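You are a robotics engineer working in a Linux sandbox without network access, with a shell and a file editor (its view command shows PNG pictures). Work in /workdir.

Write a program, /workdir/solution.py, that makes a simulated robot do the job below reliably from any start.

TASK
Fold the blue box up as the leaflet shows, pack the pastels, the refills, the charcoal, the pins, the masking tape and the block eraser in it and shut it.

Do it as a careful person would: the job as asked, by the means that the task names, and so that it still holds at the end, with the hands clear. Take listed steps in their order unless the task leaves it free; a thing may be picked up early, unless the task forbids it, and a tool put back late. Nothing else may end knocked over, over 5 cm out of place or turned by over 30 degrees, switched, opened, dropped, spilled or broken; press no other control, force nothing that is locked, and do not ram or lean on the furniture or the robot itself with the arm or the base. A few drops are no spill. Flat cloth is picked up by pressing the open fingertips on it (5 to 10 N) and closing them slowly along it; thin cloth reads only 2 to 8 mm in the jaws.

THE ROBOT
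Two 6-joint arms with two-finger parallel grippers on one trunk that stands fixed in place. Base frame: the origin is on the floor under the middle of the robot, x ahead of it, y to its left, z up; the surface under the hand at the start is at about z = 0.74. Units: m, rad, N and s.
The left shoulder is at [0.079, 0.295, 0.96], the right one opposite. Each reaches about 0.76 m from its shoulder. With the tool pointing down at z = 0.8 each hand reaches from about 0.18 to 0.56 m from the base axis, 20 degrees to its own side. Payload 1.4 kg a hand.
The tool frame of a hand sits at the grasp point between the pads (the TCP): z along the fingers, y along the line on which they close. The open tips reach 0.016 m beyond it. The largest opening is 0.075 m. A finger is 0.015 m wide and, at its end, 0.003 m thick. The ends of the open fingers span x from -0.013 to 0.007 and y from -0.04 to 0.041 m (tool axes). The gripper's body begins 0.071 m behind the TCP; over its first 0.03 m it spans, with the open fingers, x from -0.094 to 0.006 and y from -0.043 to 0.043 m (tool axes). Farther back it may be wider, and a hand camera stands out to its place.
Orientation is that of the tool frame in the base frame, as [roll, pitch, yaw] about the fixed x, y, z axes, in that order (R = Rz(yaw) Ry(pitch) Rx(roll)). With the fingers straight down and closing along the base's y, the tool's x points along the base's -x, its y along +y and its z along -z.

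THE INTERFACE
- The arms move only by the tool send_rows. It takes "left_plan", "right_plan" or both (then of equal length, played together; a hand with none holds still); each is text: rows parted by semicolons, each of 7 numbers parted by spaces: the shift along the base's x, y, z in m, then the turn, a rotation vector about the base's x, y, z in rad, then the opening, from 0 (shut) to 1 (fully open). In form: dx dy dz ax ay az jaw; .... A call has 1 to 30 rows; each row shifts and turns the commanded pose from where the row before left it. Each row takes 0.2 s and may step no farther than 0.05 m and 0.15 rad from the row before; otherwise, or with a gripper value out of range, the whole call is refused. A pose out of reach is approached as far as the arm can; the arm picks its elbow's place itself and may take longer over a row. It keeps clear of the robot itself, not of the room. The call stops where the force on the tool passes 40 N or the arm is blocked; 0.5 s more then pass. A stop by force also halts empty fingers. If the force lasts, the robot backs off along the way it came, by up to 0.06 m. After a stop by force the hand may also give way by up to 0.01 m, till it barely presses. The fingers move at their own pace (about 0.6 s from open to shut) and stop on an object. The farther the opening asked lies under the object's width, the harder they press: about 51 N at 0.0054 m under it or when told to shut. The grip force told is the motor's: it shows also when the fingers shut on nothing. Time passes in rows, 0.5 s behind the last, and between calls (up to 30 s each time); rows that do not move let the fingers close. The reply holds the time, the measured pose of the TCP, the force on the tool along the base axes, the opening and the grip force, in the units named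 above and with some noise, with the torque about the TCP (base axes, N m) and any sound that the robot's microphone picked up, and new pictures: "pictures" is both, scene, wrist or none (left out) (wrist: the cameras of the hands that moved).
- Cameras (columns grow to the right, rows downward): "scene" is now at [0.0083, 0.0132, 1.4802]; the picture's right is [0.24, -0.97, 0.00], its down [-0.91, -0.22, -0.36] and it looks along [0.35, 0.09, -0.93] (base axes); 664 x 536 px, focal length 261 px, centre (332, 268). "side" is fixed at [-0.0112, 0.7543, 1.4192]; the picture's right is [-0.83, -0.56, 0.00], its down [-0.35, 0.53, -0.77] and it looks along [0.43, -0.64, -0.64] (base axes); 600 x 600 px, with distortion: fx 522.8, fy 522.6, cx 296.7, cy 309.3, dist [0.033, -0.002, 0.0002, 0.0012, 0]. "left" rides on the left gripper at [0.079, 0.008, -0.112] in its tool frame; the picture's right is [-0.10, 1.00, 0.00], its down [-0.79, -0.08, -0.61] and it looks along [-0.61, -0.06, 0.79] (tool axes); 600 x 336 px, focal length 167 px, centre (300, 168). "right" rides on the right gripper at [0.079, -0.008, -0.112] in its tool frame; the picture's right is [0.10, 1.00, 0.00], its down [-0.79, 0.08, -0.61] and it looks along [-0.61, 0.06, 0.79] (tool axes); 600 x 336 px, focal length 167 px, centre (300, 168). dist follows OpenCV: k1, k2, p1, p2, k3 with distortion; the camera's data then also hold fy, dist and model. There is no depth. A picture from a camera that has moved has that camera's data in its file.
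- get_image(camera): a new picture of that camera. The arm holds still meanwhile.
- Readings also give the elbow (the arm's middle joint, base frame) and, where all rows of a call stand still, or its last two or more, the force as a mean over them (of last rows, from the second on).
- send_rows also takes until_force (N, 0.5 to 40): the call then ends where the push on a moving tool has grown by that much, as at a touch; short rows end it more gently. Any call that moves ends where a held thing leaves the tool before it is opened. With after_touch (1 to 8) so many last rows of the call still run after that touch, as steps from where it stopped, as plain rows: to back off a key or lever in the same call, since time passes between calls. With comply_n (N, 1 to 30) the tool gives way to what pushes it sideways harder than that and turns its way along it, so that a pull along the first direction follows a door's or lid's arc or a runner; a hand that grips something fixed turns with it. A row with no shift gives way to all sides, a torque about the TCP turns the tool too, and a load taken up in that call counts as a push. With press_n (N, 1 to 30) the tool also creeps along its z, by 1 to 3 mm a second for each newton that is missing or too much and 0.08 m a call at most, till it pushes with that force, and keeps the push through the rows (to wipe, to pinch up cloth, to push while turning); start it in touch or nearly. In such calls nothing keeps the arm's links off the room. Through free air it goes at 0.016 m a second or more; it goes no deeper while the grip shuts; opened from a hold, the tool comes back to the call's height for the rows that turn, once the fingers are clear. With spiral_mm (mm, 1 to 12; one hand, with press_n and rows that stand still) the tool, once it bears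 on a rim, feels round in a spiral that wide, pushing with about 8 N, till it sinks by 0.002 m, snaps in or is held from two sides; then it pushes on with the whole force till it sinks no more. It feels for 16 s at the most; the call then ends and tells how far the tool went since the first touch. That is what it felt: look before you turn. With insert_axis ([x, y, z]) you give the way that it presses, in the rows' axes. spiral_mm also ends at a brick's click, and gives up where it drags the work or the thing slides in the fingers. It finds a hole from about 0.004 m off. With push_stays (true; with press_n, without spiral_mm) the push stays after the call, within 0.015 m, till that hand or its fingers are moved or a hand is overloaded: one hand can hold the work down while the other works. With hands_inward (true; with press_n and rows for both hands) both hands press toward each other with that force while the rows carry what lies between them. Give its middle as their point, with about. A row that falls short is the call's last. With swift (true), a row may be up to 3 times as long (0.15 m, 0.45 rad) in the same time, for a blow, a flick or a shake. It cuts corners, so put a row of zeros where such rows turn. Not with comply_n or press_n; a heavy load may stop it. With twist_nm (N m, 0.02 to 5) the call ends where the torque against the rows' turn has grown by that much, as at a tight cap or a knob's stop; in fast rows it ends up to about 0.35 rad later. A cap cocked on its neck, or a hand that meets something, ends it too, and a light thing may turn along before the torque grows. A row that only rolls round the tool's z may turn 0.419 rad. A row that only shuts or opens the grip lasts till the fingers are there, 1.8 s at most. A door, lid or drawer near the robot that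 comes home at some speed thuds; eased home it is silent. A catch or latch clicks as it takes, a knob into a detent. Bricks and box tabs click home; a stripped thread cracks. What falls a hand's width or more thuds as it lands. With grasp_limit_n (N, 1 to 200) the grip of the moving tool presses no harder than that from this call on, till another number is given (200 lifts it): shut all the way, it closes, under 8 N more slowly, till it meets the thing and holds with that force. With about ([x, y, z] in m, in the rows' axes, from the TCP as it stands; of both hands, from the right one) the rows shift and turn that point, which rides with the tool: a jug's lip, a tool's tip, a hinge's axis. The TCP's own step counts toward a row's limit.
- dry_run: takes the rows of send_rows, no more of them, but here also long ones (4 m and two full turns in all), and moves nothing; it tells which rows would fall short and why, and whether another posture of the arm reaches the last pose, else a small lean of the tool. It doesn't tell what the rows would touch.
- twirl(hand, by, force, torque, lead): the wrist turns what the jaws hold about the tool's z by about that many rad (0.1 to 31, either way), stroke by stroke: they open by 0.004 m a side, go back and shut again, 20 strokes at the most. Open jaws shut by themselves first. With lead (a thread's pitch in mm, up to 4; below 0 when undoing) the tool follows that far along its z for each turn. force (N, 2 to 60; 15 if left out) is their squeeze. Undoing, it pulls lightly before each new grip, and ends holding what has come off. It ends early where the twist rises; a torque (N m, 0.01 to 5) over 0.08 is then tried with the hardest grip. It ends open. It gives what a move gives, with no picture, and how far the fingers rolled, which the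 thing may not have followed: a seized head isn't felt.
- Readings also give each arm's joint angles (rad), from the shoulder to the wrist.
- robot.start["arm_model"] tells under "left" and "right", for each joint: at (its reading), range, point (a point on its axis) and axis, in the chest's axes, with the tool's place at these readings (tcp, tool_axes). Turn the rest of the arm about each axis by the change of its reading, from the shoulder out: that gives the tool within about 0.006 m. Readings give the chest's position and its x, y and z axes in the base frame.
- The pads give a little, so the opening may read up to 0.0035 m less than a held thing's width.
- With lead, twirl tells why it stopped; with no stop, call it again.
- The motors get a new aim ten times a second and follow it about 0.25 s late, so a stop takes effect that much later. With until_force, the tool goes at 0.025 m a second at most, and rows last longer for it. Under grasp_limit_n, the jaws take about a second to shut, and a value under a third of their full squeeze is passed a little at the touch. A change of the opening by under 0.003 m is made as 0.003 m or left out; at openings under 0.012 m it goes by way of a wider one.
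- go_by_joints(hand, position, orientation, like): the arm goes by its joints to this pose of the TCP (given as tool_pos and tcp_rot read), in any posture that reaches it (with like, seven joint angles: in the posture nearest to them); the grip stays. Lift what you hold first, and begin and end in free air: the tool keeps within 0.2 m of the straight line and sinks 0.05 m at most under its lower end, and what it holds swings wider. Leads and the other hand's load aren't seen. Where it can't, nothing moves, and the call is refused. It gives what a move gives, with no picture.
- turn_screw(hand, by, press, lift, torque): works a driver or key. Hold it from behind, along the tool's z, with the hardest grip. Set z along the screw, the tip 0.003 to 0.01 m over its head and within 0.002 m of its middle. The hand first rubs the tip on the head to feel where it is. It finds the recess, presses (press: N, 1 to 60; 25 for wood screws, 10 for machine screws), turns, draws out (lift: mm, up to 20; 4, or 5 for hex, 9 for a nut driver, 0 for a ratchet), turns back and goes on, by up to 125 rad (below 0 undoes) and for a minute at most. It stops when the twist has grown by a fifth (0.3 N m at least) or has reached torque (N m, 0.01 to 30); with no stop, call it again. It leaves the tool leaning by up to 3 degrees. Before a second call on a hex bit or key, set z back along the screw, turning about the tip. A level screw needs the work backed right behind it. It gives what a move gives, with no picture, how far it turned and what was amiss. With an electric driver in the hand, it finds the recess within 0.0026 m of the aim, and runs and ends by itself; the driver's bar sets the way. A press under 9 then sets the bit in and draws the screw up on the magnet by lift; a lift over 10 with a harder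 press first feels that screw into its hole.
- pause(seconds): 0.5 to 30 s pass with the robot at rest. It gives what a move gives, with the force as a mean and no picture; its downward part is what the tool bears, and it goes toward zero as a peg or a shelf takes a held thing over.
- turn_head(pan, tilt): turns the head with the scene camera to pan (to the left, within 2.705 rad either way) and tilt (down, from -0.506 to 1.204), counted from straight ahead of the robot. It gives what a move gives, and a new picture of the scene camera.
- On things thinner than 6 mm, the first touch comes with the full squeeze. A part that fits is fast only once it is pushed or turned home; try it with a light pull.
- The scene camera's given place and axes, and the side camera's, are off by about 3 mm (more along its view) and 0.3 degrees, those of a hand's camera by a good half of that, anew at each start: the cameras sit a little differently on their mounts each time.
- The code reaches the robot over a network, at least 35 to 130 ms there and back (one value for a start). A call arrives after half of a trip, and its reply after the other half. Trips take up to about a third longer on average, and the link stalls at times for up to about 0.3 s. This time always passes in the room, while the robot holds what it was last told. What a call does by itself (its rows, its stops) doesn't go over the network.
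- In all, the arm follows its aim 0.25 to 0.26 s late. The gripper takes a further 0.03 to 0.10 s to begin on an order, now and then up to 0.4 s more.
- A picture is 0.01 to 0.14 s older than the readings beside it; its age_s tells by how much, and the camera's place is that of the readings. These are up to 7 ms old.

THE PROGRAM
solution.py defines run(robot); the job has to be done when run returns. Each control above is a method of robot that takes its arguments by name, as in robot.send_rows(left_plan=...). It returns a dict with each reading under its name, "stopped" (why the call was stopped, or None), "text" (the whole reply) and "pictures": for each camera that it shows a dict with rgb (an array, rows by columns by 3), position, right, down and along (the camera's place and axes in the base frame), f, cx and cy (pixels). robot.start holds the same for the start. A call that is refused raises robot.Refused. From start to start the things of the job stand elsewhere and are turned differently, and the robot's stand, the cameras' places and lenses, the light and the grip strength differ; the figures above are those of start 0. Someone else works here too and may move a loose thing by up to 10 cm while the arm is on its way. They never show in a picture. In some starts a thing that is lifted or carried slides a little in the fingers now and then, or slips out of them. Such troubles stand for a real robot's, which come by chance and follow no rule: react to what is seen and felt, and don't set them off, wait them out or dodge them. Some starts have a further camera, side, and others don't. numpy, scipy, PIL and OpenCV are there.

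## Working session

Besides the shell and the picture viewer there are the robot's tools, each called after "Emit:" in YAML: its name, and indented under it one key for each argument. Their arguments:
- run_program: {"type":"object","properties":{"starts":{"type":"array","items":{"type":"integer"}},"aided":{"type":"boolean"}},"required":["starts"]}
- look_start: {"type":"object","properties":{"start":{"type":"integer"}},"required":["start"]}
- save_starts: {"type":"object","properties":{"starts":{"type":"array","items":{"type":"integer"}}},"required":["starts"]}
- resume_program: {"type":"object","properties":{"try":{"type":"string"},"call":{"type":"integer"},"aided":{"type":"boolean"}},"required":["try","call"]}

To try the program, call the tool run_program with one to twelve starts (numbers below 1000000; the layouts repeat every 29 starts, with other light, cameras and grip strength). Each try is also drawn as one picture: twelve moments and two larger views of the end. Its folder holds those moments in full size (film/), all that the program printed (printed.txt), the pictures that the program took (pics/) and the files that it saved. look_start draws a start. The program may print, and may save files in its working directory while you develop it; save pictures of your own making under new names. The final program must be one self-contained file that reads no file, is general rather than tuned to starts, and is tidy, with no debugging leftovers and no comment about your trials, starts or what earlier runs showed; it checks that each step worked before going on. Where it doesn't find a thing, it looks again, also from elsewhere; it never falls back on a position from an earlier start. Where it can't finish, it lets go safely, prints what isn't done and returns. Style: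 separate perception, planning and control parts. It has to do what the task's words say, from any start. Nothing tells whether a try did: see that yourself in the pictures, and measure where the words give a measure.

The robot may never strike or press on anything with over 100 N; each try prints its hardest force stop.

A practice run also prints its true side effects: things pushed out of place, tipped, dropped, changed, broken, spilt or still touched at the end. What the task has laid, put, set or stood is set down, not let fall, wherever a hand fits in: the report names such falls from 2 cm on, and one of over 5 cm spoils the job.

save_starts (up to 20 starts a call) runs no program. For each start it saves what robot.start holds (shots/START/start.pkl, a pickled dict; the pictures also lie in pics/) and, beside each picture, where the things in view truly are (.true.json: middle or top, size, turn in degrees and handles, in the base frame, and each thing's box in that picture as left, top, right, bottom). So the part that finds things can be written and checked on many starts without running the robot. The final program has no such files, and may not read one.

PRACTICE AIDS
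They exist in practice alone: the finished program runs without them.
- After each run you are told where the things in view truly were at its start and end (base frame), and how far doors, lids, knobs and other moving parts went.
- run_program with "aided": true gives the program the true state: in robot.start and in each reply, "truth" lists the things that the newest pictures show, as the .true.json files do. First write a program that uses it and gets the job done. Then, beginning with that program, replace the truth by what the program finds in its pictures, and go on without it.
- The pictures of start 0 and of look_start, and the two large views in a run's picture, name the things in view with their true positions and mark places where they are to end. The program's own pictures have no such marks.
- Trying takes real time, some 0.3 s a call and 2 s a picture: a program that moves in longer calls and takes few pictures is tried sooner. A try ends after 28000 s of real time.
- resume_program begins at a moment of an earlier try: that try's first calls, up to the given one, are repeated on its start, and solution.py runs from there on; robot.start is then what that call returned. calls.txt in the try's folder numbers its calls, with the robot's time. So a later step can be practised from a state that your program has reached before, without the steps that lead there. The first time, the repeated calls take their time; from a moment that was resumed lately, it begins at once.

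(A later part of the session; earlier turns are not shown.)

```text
truly, parts that move: blue box left lid wing turns from 90 (shut) to 0 (open) degrees: 0 at the start, 0 to 160 on the way, 94.1 at the end; blue box left back ear turns from 90 (shut) to 0 (open) degrees: 0 at the start, -25.5 to 156.1 on the way, 89.4 at the end; blue box lid turns from 90 (shut) to 0 (open) degrees: 0 at the start, -0.7 to 94.5 on the way, 92.7 at the end; blue box back wall turns from 90 (shut) to 0 (open) degrees: -0 at the start, -2.6 to 90.6 on the way, 87.4 at the end; blue box lid flap turns from 90 (shut) to 0 (open) degrees: 0 at the start, 0 to 146 on the way, 86.9 at the end; blue box left side turns from 90 (shut) to 0 (open) degrees: 0 at the start, 0 to 146.8 on the way, 89.5 at the end; blue box right lid wing turns from 90 (shut) to 0 (open) degrees: 0 at the start, 0 to 146.1 on the way, 87.7 at the end; blue box right back ear turns from 90 (shut) to 0 (open) degrees: 0 at the start, -24.8 to 154.8 on the way, 89.6 at the end
| 0@12 pi:3 [Trouble stopped in row 10 (right hand): the force on the tool passed] pi:20 sw:85 sw:89 | 1@115 pi:0 pi:14 [Trouble stopped in row 10 (right hand): the force on the tool passed] pi:19 sw:84 sw:87 | 2@209 <l:90/87 | 3@212 <l:89 | 4@217 tu:86 | 5@237 tu:84 | 6@257 tu:88 | 7@277 tu:89 | 8@298 pi:11 pi:20/16 cr:44,38,24 tu:53,20/38,89/71 cr:28,45/37,13/22 tu:57/52,11/39,99/69 cr:30,69/52,1/19 tu:90,81/76,30/103 pr:90 | 9@557 pi:17 sw:76 | 10@592 pi:45/18 sw:8/18 pi:28 sw:84 sw:94 | 11@691 pi:19 sw:87 | 12@730 pas:+1-0 y0 | 13@751 ref:+3-0 y0 | 14@772 cha:+2-0 y0 | 15@792 pin:-3-2 y0 | 16@811 mas:+3+1 y0 | 17@831 blo:-2-1 y0 | 18@852 <l:95 | 19@855 <l:87 | 20@857 | 21@859 <l:83 tu:90 <l:89 li:13,-0 pu:36,3/0 | 22@917 cl:89,94 pr:83/94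 pr:91 | END@969 t=2076 cpu=185

start 197: the program ran to its end; ended at 1663 s after 761 calls; force stops 1, the hardest at 53 N; side effects: none; picture: runs/132_start197/film.png
truly, at the start (base frame, m): blue box middle [0.426, -0.134, 0.741], turned 4.0 degrees; pastels middle [0.297, 0.326, 0.753], turned -86.0 degrees; blue box inside top [0.425, -0.132, 0.743], turned 4.0 degrees; refills middle [0.337, -0.394, 0.753], turned -95.0 degrees; charcoal middle [0.382, 0.326, 0.753], turned -96.0 degrees; pins middle [0.421, -0.408, 0.753], turned -105.0 degrees; masking tape middle [0.467, 0.327, 0.754], turned -87.0 degrees; block eraser middle [0.505, -0.422, 0.753], turned -96.0 degrees; blue box left lid wing middle [0.303, 0.052, 0.741], turned to 0.0 degrees (shut 90.0, open 0.0); blue box lid middle [0.413, 0.056, 0.741], turned to 0.0 degrees (shut 90.0, open 0.0); blue box lid flap middle [0.407, 0.144, 0.741], turned to 0.0 degrees (shut 90.0, open 0.0); blue box left back ear middle [0.299, -0.045, 0.741], turned to 0.0 degrees (shut 90.0, open 0.0); blue box left front ear middle [0.313, -0.242, 0.741], turned to -0.0 degrees (shut 90.0, open 0.0); blue box back wall middle [0.419, -0.036, 0.741], turned to -0.0 degrees (shut 90.0, open 0.0); blue box left side middle [0.306, -0.142, 0.741], turned to 0.0 degrees (shut 90.0, open 0.0); blue box front wall middle [0.432, -0.231, 0.741], turned to -0.0 degrees (shut 90.0, open 0.0)
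truly, at the end (base frame, m): blue box middle [0.365, -0.097, 0.741], turned -1.0 degrees; pastels middle [0.318, -0.071, 0.751], turned -1.0 degrees; blue box inside top [0.365, -0.095, 0.743], turned -1.0 degrees; refills middle [0.405, -0.117, 0.751], turned -2.0 degrees; charcoal middle [0.321, -0.122, 0.751], turned -1.0 degrees; pins middle [0.42, -0.077, 0.751], turned -106.0 degrees; masking tape middle [0.383, -0.06, 0.752], turned -89.0 degrees; block eraser middle [0.406, -0.142, 0.751], turned 0.0 degrees; felt pad middle [0.382, 0.326, 0.742], turned -90.0 degrees; cork pad middle [0.421, -0.408, 0.742], turned -99.0 degrees; blue box wall top middle [0.363, -0.168, 0.788], turned to 92.1 degrees (shut 90.0, open 0.0); blue box left front ear middle [0.296, -0.166, 0.765], turned to 89.6 degrees (shut 90.0, open 0.0); blue box front wall middle [0.363, -0.171, 0.765], turned to 89.4 degrees (shut 90.0, open 0.0); rocker button middle [0.53, -0.53, 0.748], turned -90.0 degrees; blue box inner wall middle [0.363, -0.164, 0.765], turned to 87.0 degrees (shut 90.0, open 0.0); blue box lid flap middle [0.363, -0.16, 0.769], turned to 86.9 degrees (shut 90.0, open 0.0)
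truly, parts that move: blue box left lid wing turns from 90 (shut) to 0 (open) degrees: 0 at the start, 0 to 153.6 on the way, 88.8 at the end; blue box lid turns from 90 (shut) to 0 (open) degrees: 0 at the start, -0.5 to 94.8 on the way, 92.6 at the end; blue box lid flap turns from 90 (shut) to 0 (open) degrees: 0 at the start, 0 to 143.4 on the way, 86.9 at the end; blue box left back ear turns from 90 (shut) to 0 (open) degrees: 0 at the start, -26.3 to 157 on the way, 89.5 at the end; blue box left front ear turns from 90 (shut) to 0 (open) degrees: -0 at the start, -25.9 to 145.3 on the way, 89.6 at the end; blue box back wall turns from 90 (shut) to 0 (open) degrees: -0 at the start, -2.9 to 90.6 on the way, 87.4 at the end; blue box left side turns from 90 (shut) to 0 (open) degrees: 0 at the start, 0 to 147.2 on the way, 89.6 at the end; blue box front wall turns from 90 (shut) to 0 (open) degrees: -0 at the start, -0.1 to 90.5 on the way, 89.4 at the end
| 0@12 pi:12 pi:23 sw:85 | 1@56 pi:17 sw:84 sw:86 | 2@124 <l:86 | 3@126 <l:85 | 4@129 tu:84 | 5@149 tu:84 | 6@169 tu:91 | 7@187 tu:90 | 8@206 pi:2/7 pi:15 cr:10/27,54/10,102/49 [Trouble stopped in row 16 (right hand): the force on the tool passed] tu:45,10,45 cr:34,67/47,6/27 tu:53,21/46,94/69 cr:30,68/51,10/26 tu:90,108/79,74/100 pr:90 | 9@427 pi:16 sw:74 | 10@461 pi:17 sw:89 | 11@504 pi:17 sw:90 | 12@538 pas:+2+0 y1 | 13@556 [Trouble no sign of the refills] ref:+2-1 y1 | 14@581 cha:+3+0 y1 | 15@600 pin:-7-2 y0 | 16@618 mas:+3+1 y0 | 17@637 blo:-0+2 y2 | 18@655 <l:90 | 19@658 <l:90 | 20@660 | 21@665 <l:90 <l:88 li:13,0 pu:38,2 | 22@709 cl:98/87,84/94 pr:98/95 pr:104/93 | END@760 t=1662 cpu=171

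start 198: the program ran to its end; ended at 1775 s after 851 calls; force stops 1, the hardest at 40 N; side effects: none; picture: runs/132_start198/film.png
truly, at the start (base frame, m): blue box middle [0.503, -0.121, 0.741], turned 17.0 degrees; pastels middle [0.437, 0.319, 0.753], turned -79.0 degrees; blue box inside top [0.503, -0.119, 0.743], turned 17.0 degrees; refills middle [0.508, -0.483, 0.753], turned 55.0 degrees; charcoal middle [0.521, 0.328, 0.753], turned -89.0 degrees; pins middle [0.442, -0.43, 0.753], turned 45.0 degrees; masking tape middle [0.606, 0.338, 0.754], turned -80.0 degrees; block eraser middle [0.375, -0.377, 0.753], turned 54.0 degrees; blue box left side middle [0.388, -0.156, 0.741], turned to 0.0 degrees (shut 90.0, open 0.0); blue box left front ear middle [0.417, -0.251, 0.741], turned to -0.0 degrees (shut 90.0, open 0.0); blue box left back ear middle [0.36, -0.063, 0.741], turned to 0.0 degrees (shut 90.0, open 0.0); blue box front wall middle [0.532, -0.215, 0.741], turned to -0.0 degrees (shut 90.0, open 0.0); blue box wall top middle [0.539, -0.24, 0.741], turned to -0.0 degrees (shut 90.0, open 0.0); blue box inner wall middle [0.547, -0.266, 0.741], turned to 0.0 degrees (shut 90.0, open 0.0); blue box back wall middle [0.475, -0.027, 0.741], turned to -0.0 degrees (shut 90.0, open 0.0); blue box left lid wing middle [0.342, 0.032, 0.741], turned to 0.0 degrees (shut 90.0, open 0.0)
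truly, at the end (base frame, m): blue box middle [0.46, -0.049, 0.741], turned 13.0 degrees; pastels middle [0.409, -0.035, 0.751], turned 13.0 degrees; blue box inside top [0.459, -0.048, 0.743], turned 13.0 degrees; refills middle [0.507, -0.057, 0.751], turned 12.0 degrees; charcoal middle [0.428, -0.083, 0.751], turned 14.0 degrees; pins middle [0.518, -0.013, 0.751], turned 58.0 degrees; block eraser middle [0.508, -0.079, 0.751], turned -167.0 degrees; cork pad middle [0.442, -0.43, 0.742], turned 51.0 degrees; felt pad middle [0.521, 0.328, 0.742], turned -83.0 degrees; blue box left front ear middle [0.41, -0.133, 0.765], turned to 89.6 degrees (shut 90.0, open 0.0)
truly, parts that move: blue box left side turns from 90 (shut) to 0 (open) degrees: 0 at the start, 0 to 154.2 on the way, 89.7 at the end; blue box left front ear turns from 90 (shut) to 0 (open) degrees: -0 at the start, -49.6 to 146.8 on the way, 89.6 at the end; blue box left back ear turns from 90 (shut) to 0 (open) degrees: 0 at the start, -50 to 157 on the way, 89.6 at the end; blue box front wall turns from 90 (shut) to 0 (open) degrees: -0 at the start, -0.2 to 90.5 on the way, 89.4 at the end; blue box wall top turns from 90 (shut) to 0 (open) degrees: -0 at the start, -0.6 to 90.4 on the way, 88.5 at the end; blue box inner wall turns from 90 (shut) to 0 (open) degrees: 0 at the start, -11.1 to 112.8 on the way, 90.6 at the end; blue box back wall turns from 90 (shut) to 0 (open) degrees: -0 at the start, -0.3 to 90.6 on the way, 87.5 at the end; blue box left lid wing turns from 90 (shut) to 0 (open) degrees: 0 at the start, 0 to 153.2 on the way, 88.9 at the end
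| 0@12 [Trouble stopped in row 2 (right hand): the force on the tool passed ] pi:1 pi:16 sw:84 sw:91 | 1@127 pi:8 pi:23 sw:99/85 | 2@182 <l:91 | 3@184 <l:87 | 4@187 tu:86 | 5@208 tu:84 | 6@228 tu:91 | 7@247 tu:87 | 8@266 pi:12 pi:19 cr:28,57/45,27/40 tu:52,30/45,79/66 [Trouble the inner wall is not between the fingers] cr:37/41,37,61/56 cr:21/25,60/46,11/20 tu:89,93/74,82/105 pr:89 | 9@462 pi:17 sw:75 | 10@498 pi:18 sw:89 | 11@546 pi:19 sw:91 | 12@585 pas:+3-1 y0 | 13@603 ref:+4-2 y1 | 14@623 [Trouble the charcoal is no longer between the fingers] cha:+6+3 y0 | 15@653 pin:+3-2 y0 [Trouble no hand gets at the pins] | 16@677 mas:+3+0 y0 | 17@694 blo:-2+1 y1 | 18@713 <l:89 | 19@719 <l:90 | 20@722 blo:-2+0 y0 | 21@757 <l:89 <l:88 li:13,0 pu:36,3 | 22@798 cl:99,82/95 pr:97 pr:98/93 | END@850 t=1775 cpu=185

start 199: the program ran to its end; ended at 1310 s after 631 calls; force stops 0; side effects: none; picture: runs/132_start199/film.png
truly, at the start (base frame, m): blue box middle [0.453, -0.115, 0.741], turned -3.0 degrees; pastels middle [0.511, 0.247, 0.753], turned -99.0 degrees; blue box inside top [0.453, -0.114, 0.743], turned -3.0 degrees; refills middle [0.317, -0.465, 0.753], turned -101.0 degrees; charcoal middle [0.594, 0.228, 0.753], turned -109.0 degrees; pins middle [0.4, -0.487, 0.753], turned -111.0 degrees; masking tape middle [0.677, 0.209, 0.754], turned -100.0 degrees; block eraser middle [0.482, -0.508, 0.753], turned -102.0 degrees; blue box left front ear middle [0.329, -0.21, 0.741], turned to -0.0 degrees (shut 90.0, open 0.0); blue box left side middle [0.333, -0.11, 0.741], turned to 0.0 degrees (shut 90.0, open 0.0); blue box inner wall middle [0.447, -0.266, 0.741], turned to 0.0 degrees (shut 90.0, open 0.0); blue box wall top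 middle [0.448, -0.24, 0.741], turned to -0.0 degrees (shut 90.0, open 0.0); blue box front wall middle [0.449, -0.213, 0.741], turned to -0.0 degrees (shut 90.0, open 0.0); blue box left back ear middle [0.338, -0.013, 0.741], turned to 0.0 degrees (shut 90.0, open 0.0); cork pad middle [0.4, -0.487, 0.742], turned -105.0 degrees; blue box right front ear middle [0.569, -0.22, 0.741], turned to -0.0 degrees (shut 90.0, open 0.0)
truly, at the end (base frame, m): blue box middle [0.357, -0.079, 0.741], turned 0.0 degrees; pastels middle [0.312, -0.056, 0.751], turned 0.0 degrees; blue box inside top [0.357, -0.077, 0.743], turned 0.0 degrees; refills middle [0.397, -0.097, 0.751], turned 0.0 degrees; charcoal middle [0.316, -0.108, 0.751], turned 0.0 degrees; pins middle [0.421, -0.057, 0.751], turned -141.0 degrees; masking tape middle [0.693, 0.213, 0.754], turned -99.0 degrees; block eraser middle [0.482, -0.508, 0.753], turned -102.0 degrees; cork pad middle [0.4, -0.487, 0.742], turned -105.0 degrees; blue box lid flap middle [0.358, 0.186, 0.76], turned to 72.5 degrees (shut 90.0, open 0.0); blue box wall top middle [0.356, -0.15, 0.789], turned to 86.5 degrees (shut 90.0, open 0.0); blue box left front ear middle [0.289, -0.149, 0.765], turned to 89.6 degrees (shut 90.0, open 0.0); blue box front wall middle [0.356, -0.153, 0.765], turned to 89.4 degrees (shut 90.0, open 0.0); blue box inner wall middle [0.356, -0.146, 0.766], turned to 92.6 degrees (shut 90.0, open 0.0); blue box right front ear middle [0.424, -0.15, 0.766], turned to 89.6 degrees (shut 90.0, open 0.0); blue box left lid wing middle [0.267, 0.115, 0.759], turned to 94.5 degrees (shut 90.0, open 0.0)
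truly, parts that move: blue box left front ear turns from 90 (shut) to 0 (open) degrees: -0 at the start, -25.1 to 145.6 on the way, 89.6 at the end; blue box left side turns from 90 (shut) to 0 (open) degrees: 0 at the start, 0 to 146.9 on the way, 89.1 at the end; blue box inner wall turns from 90 (shut) to 0 (open) degrees: 0 at the start, 0 to 119.9 on the way, 92.6 at the end; blue box wall top turns from 90 (shut) to 0 (open) degrees: -0 at the start, -2.3 to 90 on the way, 86.5 at the end; blue box front wall turns from 90 (shut) to 0 (open) degrees: -0 at the start, -0.6 to 90.6 on the way, 89.4 at the end; blue box left back ear turns from 90 (shut) to 0 (open) degrees: 0 at the start, -25.5 to 156.8 on the way, 89.3 at the end; blue box right front ear turns from 90 (shut) to 0 (open) degrees: -0 at the start, -17.8 to 145.4 on the way, 89.6 at the end; blue box lid flap turns from 90 (shut) to 0 (open) degrees: 0 at the start, 0 to 141.1 on the way, 72.5 at the end
| 0@12 pi:19 sw:87 | 1@77 pi:17 sw:83 sw:85 | 2@138 <l:85 | 3@144 <l:85 | 4@146 tu:84 | 5@167 tu:84 | 6@187 tu:90 | 7@207 tu:88 | 8@227 pi:4 pi:2 pi:16 cr:29,67/45,12/32 tu:89,88/71,3/108 pr:90 | 9@364 pi:19 sw:74 | 10@395 pi:14 pi:26 sw:84 sw:95 | 11@479 pi:18 sw:89 | 12@517 pas:+4-4 y1 | 13@538 ref:-1-1 y2 | 14@557 [Trouble the charcoal is no longer between the fingers] cha:+5-3 y3 | 15@587 pin:+2-1 y0 | 16@606 [Trouble no hand gets at the masking tape] [Trouble no hand gets at the masking tape] [Trouble no hand gets at the masking tape] [Trouble no hand gets at the masking tape] [Trouble no hand gets at the masking tape] [Trouble no hand gets at the masking tape] [Trouble no hand gets at the masking tape] [Trouble no hand gets at the masking tape] [Trouble no hand gets at the masking tape] [Trouble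 no hand gets at the masking tape] [Trouble no hand gets at the masking tape] [Trouble no hand gets at the masking tape] FAILED t=1310 cpu=128

start 200: the program ran to its end; ended at 1607 s after 720 calls; force stops 0; side effects: none; picture: runs/132_start200/film.png
truly, at the start (base frame, m): blue box middle [0.392, -0.101, 0.741], turned -8.0 degrees; pastels middle [0.433, 0.326, 0.753], turned 96.0 degrees; blue box inside top [0.393, -0.1, 0.743], turned -8.0 degrees; refills middle [0.447, -0.374, 0.753], turned -104.0 degrees; charcoal middle [0.348, 0.323, 0.753], turned 86.0 degrees; pins middle [0.528, -0.4, 0.753], turned -114.0 degrees; masking tape middle [0.263, 0.32, 0.754], turned 95.0 degrees; block eraser middle [0.608, -0.427, 0.753], turned -105.0 degrees; blue box left lid wing middle [0.309, 0.105, 0.741], turned to 0.0 degrees (shut 90.0, open 0.0); blue box left back ear middle [0.286, 0.011, 0.741], turned to 0.0 degrees (shut 90.0, open 0.0); blue box lid middle [0.417, 0.087, 0.741], turned to 0.0 degrees (shut 90.0, open 0.0); blue box back wall middle [0.405, -0.004, 0.741], turned to -0.0 degrees (shut 90.0, open 0.0); blue box left side middle [0.273, -0.085, 0.741], turned to 0.0 degrees (shut 90.0, open 0.0); blue box lid flap middle [0.429, 0.175, 0.741], turned to 0.0 degrees (shut 90.0, open 0.0); felt pad middle [0.348, 0.323, 0.742], turned 92.0 degrees; blue box right lid wing middle [0.527, 0.076, 0.741], turned to 0.0 degrees (shut 90.0, open 0.0)
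truly, at the end (base frame, m): blue box middle [0.371, -0.085, 0.741], turned -2.0 degrees; pastels middle [0.323, -0.059, 0.751], turned -1.0 degrees; blue box inside top [0.371, -0.083, 0.743], turned -2.0 degrees; refills middle [0.414, -0.102, 0.751], turned -1.0 degrees; charcoal middle [0.34, -0.111, 0.751], turned -3.0 degrees; pins middle [0.43, -0.063, 0.751], turned -147.0 degrees; masking tape middle [0.388, -0.05, 0.752], turned 29.0 degrees; block eraser middle [0.412, -0.125, 0.751], turned 2.0 degrees; felt pad middle [0.348, 0.323, 0.742], turned 92.0 degrees; blue box wall top middle [0.368, -0.156, 0.788], turned to 91.8 degrees (shut 90.0, open 0.0); cork pad middle [0.527, -0.4, 0.742], turned -108.0 degrees; blue box left front ear middle [0.301, -0.154, 0.765], turned to 89.6 degrees (shut 90.0, open 0.0); rocker button middle [0.53, -0.53, 0.748], turned -90.0 degrees; blue box front wall middle [0.368, -0.159, 0.765], turned to 89.4 degrees (shut 90.0, open 0.0); blue box inner wall middle [0.368, -0.152, 0.765], turned to 87.3 degrees (shut 90.0, open 0.0); blue box lid flap middle [0.368, -0.148, 0.77], turned to 87.0 degrees (shut 90.0, open 0.0)
truly, parts that move: blue box left lid wing turns from 90 (shut) to 0 (open) degrees: 0 at the start, 0 to 152.2 on the way, 88.3 at the end; blue box left back ear turns from 90 (shut) to 0 (open) degrees: 0 at the start, -28.2 to 156.5 on the way, 89.5 at the end; blue box lid turns from 90 (shut) to 0 (open) degrees: 0 at the start, -0.2 to 94.6 on the way, 92.6 at the end; blue box back wall turns from 90 (shut) to 0 (open) degrees: -0 at the start, -0.9 to 90.6 on the way, 87.4 at the end; blue box left side turns from 90 (shut) to 0 (open) degrees: 0 at the start, 0 to 148.3 on the way, 89.6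 at the end; blue box lid flap turns from 90 (shut) to 0 (open) degrees: 0 at the start, 0 to 141.7 on the way, 87 at the end; blue box right lid wing turns from 90 (shut) to 0 (open) degrees: 0 at the start, 0 to 151.2 on the way, 88 at the end; blue box inner wall turns from 90 (shut) to 0 (open) degrees: 0 at the start, -8.2 to 123.5 on the way, 87.3 at the end
| 0@12 pi:14 pi:26 sw:88 | 1@59 pi:16 sw:84 sw:89 | 2@114 <l:86 | 3@119 <l:88 | 4@122 tu:84 | 5@142 tu:85 | 6@162 tu:91 | 7@181 tu:90 | 8@208 pi:7/10 pi:19 cr:26,14/1,49/60 tu:52,33,73 cr:29,65/46,9/25 tu:89,108/79,50/100 pr:89 | 9@394 pi:15 sw:75 | 10@425 pi:17 sw:89 | 11@471 pi:17 sw:90 | 12@505 pas:+0-3 y0 | 13@523 ref:+5+0 y2 | 14@545 cha:+17-0 y1 | 15@565 pin:-3-0 y0 | 16@584 mas:+3-1 y0 | 17@604 blo:+1+6 y2 | 18@622 <l:89 | 19@625 <l:90 | 20@627 | 21@629 <l:90 <l:88 li:14,0 pu:38,2 | 22@667 cl:94,87/94 pr:93 pr:94 | END@719 t=1607 cpu=166

start 201: the program ran to its end; ended at 1491 s after 729 calls; force stops 0; side effects: none; picture: runs/132_start201/film.png
truly, at the start (base frame, m): blue box middle [0.437, 0.067, 0.741], turned -6.0 degrees; pastels middle [0.503, 0.459, 0.753], turned -117.0 degrees; blue box inside top [0.437, 0.068, 0.743], turned -6.0 degrees; refills middle [0.35, -0.376, 0.753], turned -4.0 degrees; charcoal middle [0.576, 0.414, 0.753], turned -127.0 degrees; pins middle [0.362, -0.291, 0.753], turned -14.0 degrees; masking tape middle [0.648, 0.37, 0.754], turned -118.0 degrees; block eraser middle [0.374, -0.207, 0.753], turned -5.0 degrees; blue box left front ear middle [0.306, -0.019, 0.741], turned to -0.0 degrees (shut 90.0, open 0.0); blue box inner wall middle [0.42, -0.083, 0.741], turned to 0.0 degrees (shut 90.0, open 0.0); blue box wall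 top middle [0.423, -0.057, 0.741], turned to -0.0 degrees (shut 90.0, open 0.0); blue box front wall middle [0.426, -0.03, 0.741], turned to -0.0 degrees (shut 90.0, open 0.0); blue box left back ear middle [0.328, 0.177, 0.741], turned to 0.0 degrees (shut 90.0, open 0.0); blue box left side middle [0.317, 0.08, 0.741], turned to 0.0 degrees (shut 90.0, open 0.0); cork pad middle [0.362, -0.291, 0.742], turned -8.0 degrees; blue box left lid wing middle [0.349, 0.271, 0.741], turned to 0.0 degrees (shut 90.0, open 0.0)
truly, at the end (base frame, m): blue box middle [0.38, -0.073, 0.741], turned 7.0 degrees; pastels middle [0.328, -0.053, 0.751], turned -173.0 degrees; blue box inside top [0.38, -0.071, 0.743], turned 7.0 degrees; refills middle [0.422, -0.085, 0.751], turned 8.0 degrees; charcoal middle [0.337, -0.107, 0.751], turned -173.0 degrees; pins middle [0.438, -0.041, 0.751], turned -36.0 degrees; masking tape middle [0.388, -0.032, 0.752], turned -113.0 degrees; block eraser middle [0.428, -0.11, 0.751], turned 9.0 degrees; cork pad middle [0.362, -0.294, 0.742], turned -7.0 degrees; blue box left front ear middle [0.322, -0.151, 0.765], turned to 89.6 degrees (shut 90.0, open 0.0); blue box wall top middle [0.389, -0.143, 0.788], turned to 92.5 degrees (shut 90.0, open 0.0); blue box front wall middle [0.389, -0.146, 0.765], turned to 89.4 degrees (shut 90.0, open 0.0); blue box inner wall middle [0.388, -0.139, 0.765], turned to 86.6 degrees (shut 90.0, open 0.0); blue box lid flap middle [0.388, -0.135, 0.769], turned to 86.9 degrees (shut 90.0, open 0.0); handset back shell middle [0.553, -0.59, 0.75], turned -90.0 degrees; square button middle [0.58, -0.435, 0.748], turned -90.0 degrees
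truly, parts that move: blue box left front ear turns from 90 (shut) to 0 (open) degrees: -0 at the start, -27.9 to 146.4 on the way, 89.6 at the end; blue box inner wall turns from 90 (shut) to 0 (open) degrees: 0 at the start, -0.1 to 111.3 on the way, 86.6 at the end; blue box wall top turns from 90 (shut) to 0 (open) degrees: -0 at the start, -0 to 94 on the way, 92.5 at the end; blue box front wall turns from 90 (shut) to 0 (open) degrees: -0 at the start, -0.4 to 90.5 on the way, 89.4 at the end; blue box left back ear turns from 90 (shut) to 0 (open) degrees: 0 at the start, -28.3 to 156.8 on the way, 89.4 at the end; blue box left side turns from 90 (shut) to 0 (open) degrees: 0 at the start, 0 to 148.3 on the way, 89.7 at the end; blue box left lid wing turns from 90 (shut) to 0 (open) degrees: 0 at the start, 0 to 156.7 on the way, 90.6 at the end; blue box lid flap turns from 90 (shut) to 0 (open) degrees: 0 at the start, 0 to 145.2 on the way, 86.9 at the end
| 0@12 pi:17 sw:85 | 1@101 pi:16 sw:86 | 2@137 <l:82 sw:90 | 3@163 <l:85 sw:86 | 4@191 tu:85 | 5@210 tu:84 | 6@236 tu:90 | 7@254 tu:89 | 8@272 pi:8 pi:22 cr:28/32,62/44,21/34 tu:90,88/75,92/104 pr:90 | 9@405 pi:18 sw:75 | 10@440 pi:15 sw:90 | 11@485 pi:19 sw:89 | 12@518 pas:-1+0 y1 | 13@537 ref:-2+0 y1 | 14@556 cha:-3+0 y1 | 15@576 pin:-1+1 y0 | 16@595 mas:-2+3 y0 | 17@615 blo:+0+3 y5 | 18@633 <l:92 | 19@636 <l:88 | 20@638 | 21@640 <l:90 <l:87 [Trouble row 1 (row 1: the arm can't take that pose from this posture] li:16,-4/-0 pu:35,1 | 22@681 cl:93,89/93 pr:91/95 pr:98/93 | END@728 t=1491 cpu=147

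start 202: the program ran to its end; ended at 1587 s after 764 calls; force stops 1, the hardest at 40 N; side effects: none; picture: runs/132_start202/film.png
truly, at the start (base frame, m): blue box middle [0.415, -0.186, 0.741], turned -5.0 degrees; pastels middle [0.33, 0.211, 0.753], turned -60.0 degrees; blue box inside top [0.415, -0.185, 0.743], turned -5.0 degrees; refills middle [0.343, -0.48, 0.753], turned -67.0 degrees; charcoal middle [0.407, 0.248, 0.753], turned -70.0 degrees; pins middle [0.423, -0.452, 0.753], turned -77.0 degrees; masking tape middle [0.483, 0.285, 0.754], turned -61.0 degrees; block eraser middle [0.503, -0.424, 0.753], turned -68.0 degrees; felt pad middle [0.407, 0.248, 0.742], turned -64.0 degrees; cork pad middle [0.423, -0.452, 0.742], turned -71.0 degrees; blue box left front ear middle [0.286, -0.275, 0.741], turned to -0.0 degrees (shut 90.0, open 0.0); blue box inner wall middle [0.401, -0.337, 0.741], turned to 0.0 degrees (shut 90.0, open 0.0); blue box wall top middle [0.404, -0.311, 0.741], turned to -0.0 degrees (shut 90.0, open 0.0); blue box front wall middle [0.406, -0.284, 0.741], turned to -0.0 degrees (shut 90.0, open 0.0); blue box lid flap middle [0.439, 0.091, 0.741], turned to 0.0 degrees (shut 90.0, open 0.0); rocker button middle [0.53, -0.58, 0.748], turned -90.0 degrees
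truly, at the end (base frame, m): blue box middle [0.402, -0.142, 0.741], turned 9.0 degrees; pastels middle [0.353, -0.124, 0.751], turned 9.0 degrees; blue box inside top [0.402, -0.14, 0.743], turned 9.0 degrees; refills middle [0.448, -0.154, 0.751], turned 10.0 degrees; charcoal middle [0.365, -0.174, 0.751], turned 10.0 degrees; pins middle [0.457, -0.106, 0.751], turned -68.0 degrees; masking tape middle [0.414, -0.101, 0.752], turned -57.0 degrees; block eraser middle [0.453, -0.18, 0.751], turned 11.0 degrees; cork pad middle [0.423, -0.453, 0.742], turned -71.0 degrees; blue box left front ear middle [0.347, -0.222, 0.765], turned to 89.6 degrees (shut 90.0, open 0.0); blue box wall top middle [0.413, -0.212, 0.788], turned to 90.7 degrees (shut 90.0, open 0.0); felt pad middle [0.407, 0.265, 0.742], turned -69.0 degrees; blue box front wall middle [0.414, -0.215, 0.765], turned to 89.4 degrees (shut 90.0, open 0.0); blue box lid flap middle [0.412, -0.204, 0.77], turned to 86.9 degrees (shut 90.0, open 0.0); blue box inner wall middle [0.413, -0.208, 0.765], turned to 88.4 degrees (shut 90.0, open 0.0); blue box left side middle [0.307, -0.157, 0.765], turned to 89.6 degrees (shut 90.0, open 0.0)
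truly, parts that move: blue box left front ear turns from 90 (shut) to 0 (open) degrees: -0 at the start, -17.1 to 146.2 on the way, 89.6 at the end; blue box inner wall turns from 90 (shut) to 0 (open) degrees: 0 at the start, -0.1 to 118.8 on the way, 88.4 at the end; blue box wall top turns from 90 (shut) to 0 (open) degrees: -0 at the start, -2.8 to 91.5 on the way, 90.7 at the end; blue box front wall turns from 90 (shut) to 0 (open) degrees: -0 at the start, -0.3 to 90.5 on the way, 89.4 at the end; blue box lid flap turns from 90 (shut) to 0 (open) degrees: 0 at the start, 0 to 148.1 on the way, 86.9 at the end; blue box left side turns from 90 (shut) to 0 (open) degrees: 0 at the start, 0 to 143.8 on the way, 89.6 at the end; blue box lid turns from 90 (shut) to 0 (open) degrees: 0 at the start, -0.4 to 94.2 on the way, 92.6 at the end; blue box back wall turns from 90 (shut) to 0 (open) degrees: -0 at the start, -3 to 90.6 on the way, 88.4 at the end
| 0@12 pi:0 pi:12 pi:25 sw:85 | 1@90 pi:8 pi:22 sw:88 | 2@140 <l:86 | 3@142 <l:87 | 4@144 tu:85 | 5@166 tu:83 | 6@188 tu:90 | 7@206 tu:88 | 8@224 pi:-3/4 pi:5 [Trouble stopped in row 2 (right hand): the force on the tool passed ] pi:11/16 pi:17/21 cr:27,52/45,32/36 tu:89,96/76,86/103 pr:90 | 9@404 pi:16 sw:78 | 10@439 pi:3 pi:23 sw:89 | 11@498 pi:18 sw:86 | 12@533 pas:+2-1 y0 | 13@553 ref:+3-0 y0 | 14@571 [Trouble the charcoal is no longer between the fingers] cha:+7-1 y5 | 15@602 pin:-2+0 y0 | 16@621 mas:+5+0 y0 | 17@641 blo:+1+2 y0 | 18@662 <l:88 | 19@665 <l:86 | 20@667 | 21@669 <l:89 <l:87 li:14,-1 pu:36,1 | 22@713 cl:88,92 pr:96 pr:91 | END@763 t=1587 cpu=143

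start 155: the program ran to its end; ended at 1527 s after 707 calls; force stops 0; side effects: none; picture: runs/132_start155/film.png
truly, at the start (base frame, m): blue box middle [0.499, -0.008, 0.741], turned 2.0 degrees; pastels middle [0.362, 0.369, 0.753], turned -64.0 degrees; blue box inside top [0.499, -0.006, 0.743], turned 2.0 degrees; refills middle [0.41, -0.303, 0.753], turned -89.0 degrees; charcoal middle [0.441, 0.4, 0.753], turned -74.0 degrees; pins middle [0.495, -0.307, 0.753], turned -99.0 degrees; masking tape middle [0.52, 0.431, 0.754], turned -65.0 degrees; block eraser middle [0.58, -0.311, 0.753], turned -90.0 degrees; blue box left front ear middle [0.383, -0.113, 0.741], turned to -0.0 degrees (shut 90.0, open 0.0); blue box left side middle [0.379, -0.013, 0.741], turned to 0.0 degrees (shut 90.0, open 0.0); blue box front wall middle [0.503, -0.106, 0.741], turned to -0.0 degrees (shut 90.0, open 0.0); blue box wall top middle [0.504, -0.132, 0.741], turned to -0.0 degrees (shut 90.0, open 0.0); blue box inner wall middle [0.505, -0.159, 0.741], turned to 0.0 degrees (shut 90.0, open 0.0); blue box left lid wing middle [0.381, 0.181, 0.741], turned to 0.0 degrees (shut 90.0, open 0.0); blue box left back ear middle [0.375, 0.084, 0.741], turned to 0.0 degrees (shut 90.0, open 0.0); cork pad middle [0.495, -0.307, 0.742], turned -93.0 degrees
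truly, at the end (base frame, m): blue box middle [0.338, -0.086, 0.741], turned -8.0 degrees; blue box inside top [0.338, -0.084, 0.743], turned -8.0 degrees; refills middle [0.377, -0.109, 0.751], turned -7.0 degrees; charcoal middle [0.294, -0.106, 0.751], turned -8.0 degrees; pins middle [0.397, -0.07, 0.751], turned -107.0 degrees; masking tape middle [0.358, -0.048, 0.752], turned -73.0 degrees; block eraser middle [0.375, -0.141, 0.751], turned -7.0 degrees; felt pad middle [0.441, 0.4, 0.742], turned -68.0 degrees; blue box wall top middle [0.328, -0.156, 0.788], turned to 92.3 degrees (shut 90.0, open 0.0); cork pad middle [0.495, -0.307, 0.742], turned -92.0 degrees; blue box front wall middle [0.328, -0.159, 0.765], turned to 89.4 degrees (shut 90.0, open 0.0); blue box left front ear middle [0.262, -0.147, 0.765], turned to 89.6 degrees (shut 90.0, open 0.0); blue box inner wall middle [0.329, -0.152, 0.765], turned to 86.8 degrees (shut 90.0, open 0.0); blue box lid flap middle [0.33, -0.148, 0.768], turned to 86.6 degrees (shut 90.0, open 0.0); blue box right front ear middle [0.395, -0.165, 0.765], turned to 89.6 degrees (shut 90.0, open 0.0); blue box lid middle [0.339, -0.079, 0.788], turned to 93.0 degrees (shut 90.0, open 0.0)
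truly, parts that move: blue box left front ear turns from 90 (shut) to 0 (open) degrees: -0 at the start, -21.7 to 143.9 on the way, 89.6 at the end; blue box left side turns from 90 (shut) to 0 (open) degrees: 0 at the start, 0 to 145.7 on the way, 89.7 at the end; blue box front wall turns from 90 (shut) to 0 (open) degrees: -0 at the start, -0.2 to 90.5 on the way, 89.4 at the end; blue box wall top turns from 90 (shut) to 0 (open) degrees: -0 at the start, -2.8 to 93.7 on the way, 92.3 at the end; blue box inner wall turns from 90 (shut) to 0 (open) degrees: 0 at the start, 0 to 115.5 on the way, 86.8 at the end; blue box left lid wing turns from 90 (shut) to 0 (open) degrees: 0 at the start, 0 to 151.4 on the way, 87.9 at the end; blue box left back ear turns from 90 (shut) to 0 (open) degrees: 0 at the start, -22.1 to 156.6 on the way, 89.4 at the end; blue box lid flap turns from 90 (shut) to 0 (open) degrees: 0 at the start, 0 to 139.6 on the way, 86.6 at the end
| 0@12 pi:27/21 sw:87 | 1@93 pi:12 pi:25 sw:81/86 sw:90 | 2@163 <l:86 | 3@165 <l:91 | 4@167 tu:83 | 5@186 tu:83 | 6@205 tu:91 | 7@222 tu:90 | 8@248 pi:7 pi:18 cr:26/30,73/44,10/35 tu:88,106/79,68/100 pr:90 | 9@367 pi:18 sw:73 | 10@400 pi:19 sw:89 | 11@444 pi:13 pi:21 sw:87 | 12@492 pas:+6+1 y0 pas:+5+4 y0 | 13@515 ref:+1-1 y0 | 14@534 cha:+6+1 y0 | 15@554 pin:-7-1 y0 | 16@574 mas:+1+3 y0 | 17@592 blo:+2-2 y1 | 18@612 <l:88 | 19@615 <l:88 | 20@617 | 21@619 <l:90 <l:89 li:12,1 pu:36,3 | 22@659 cl:96/87,89/94 pr:88/95 pr:93 | END@706 t=1526 cpu=158
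```

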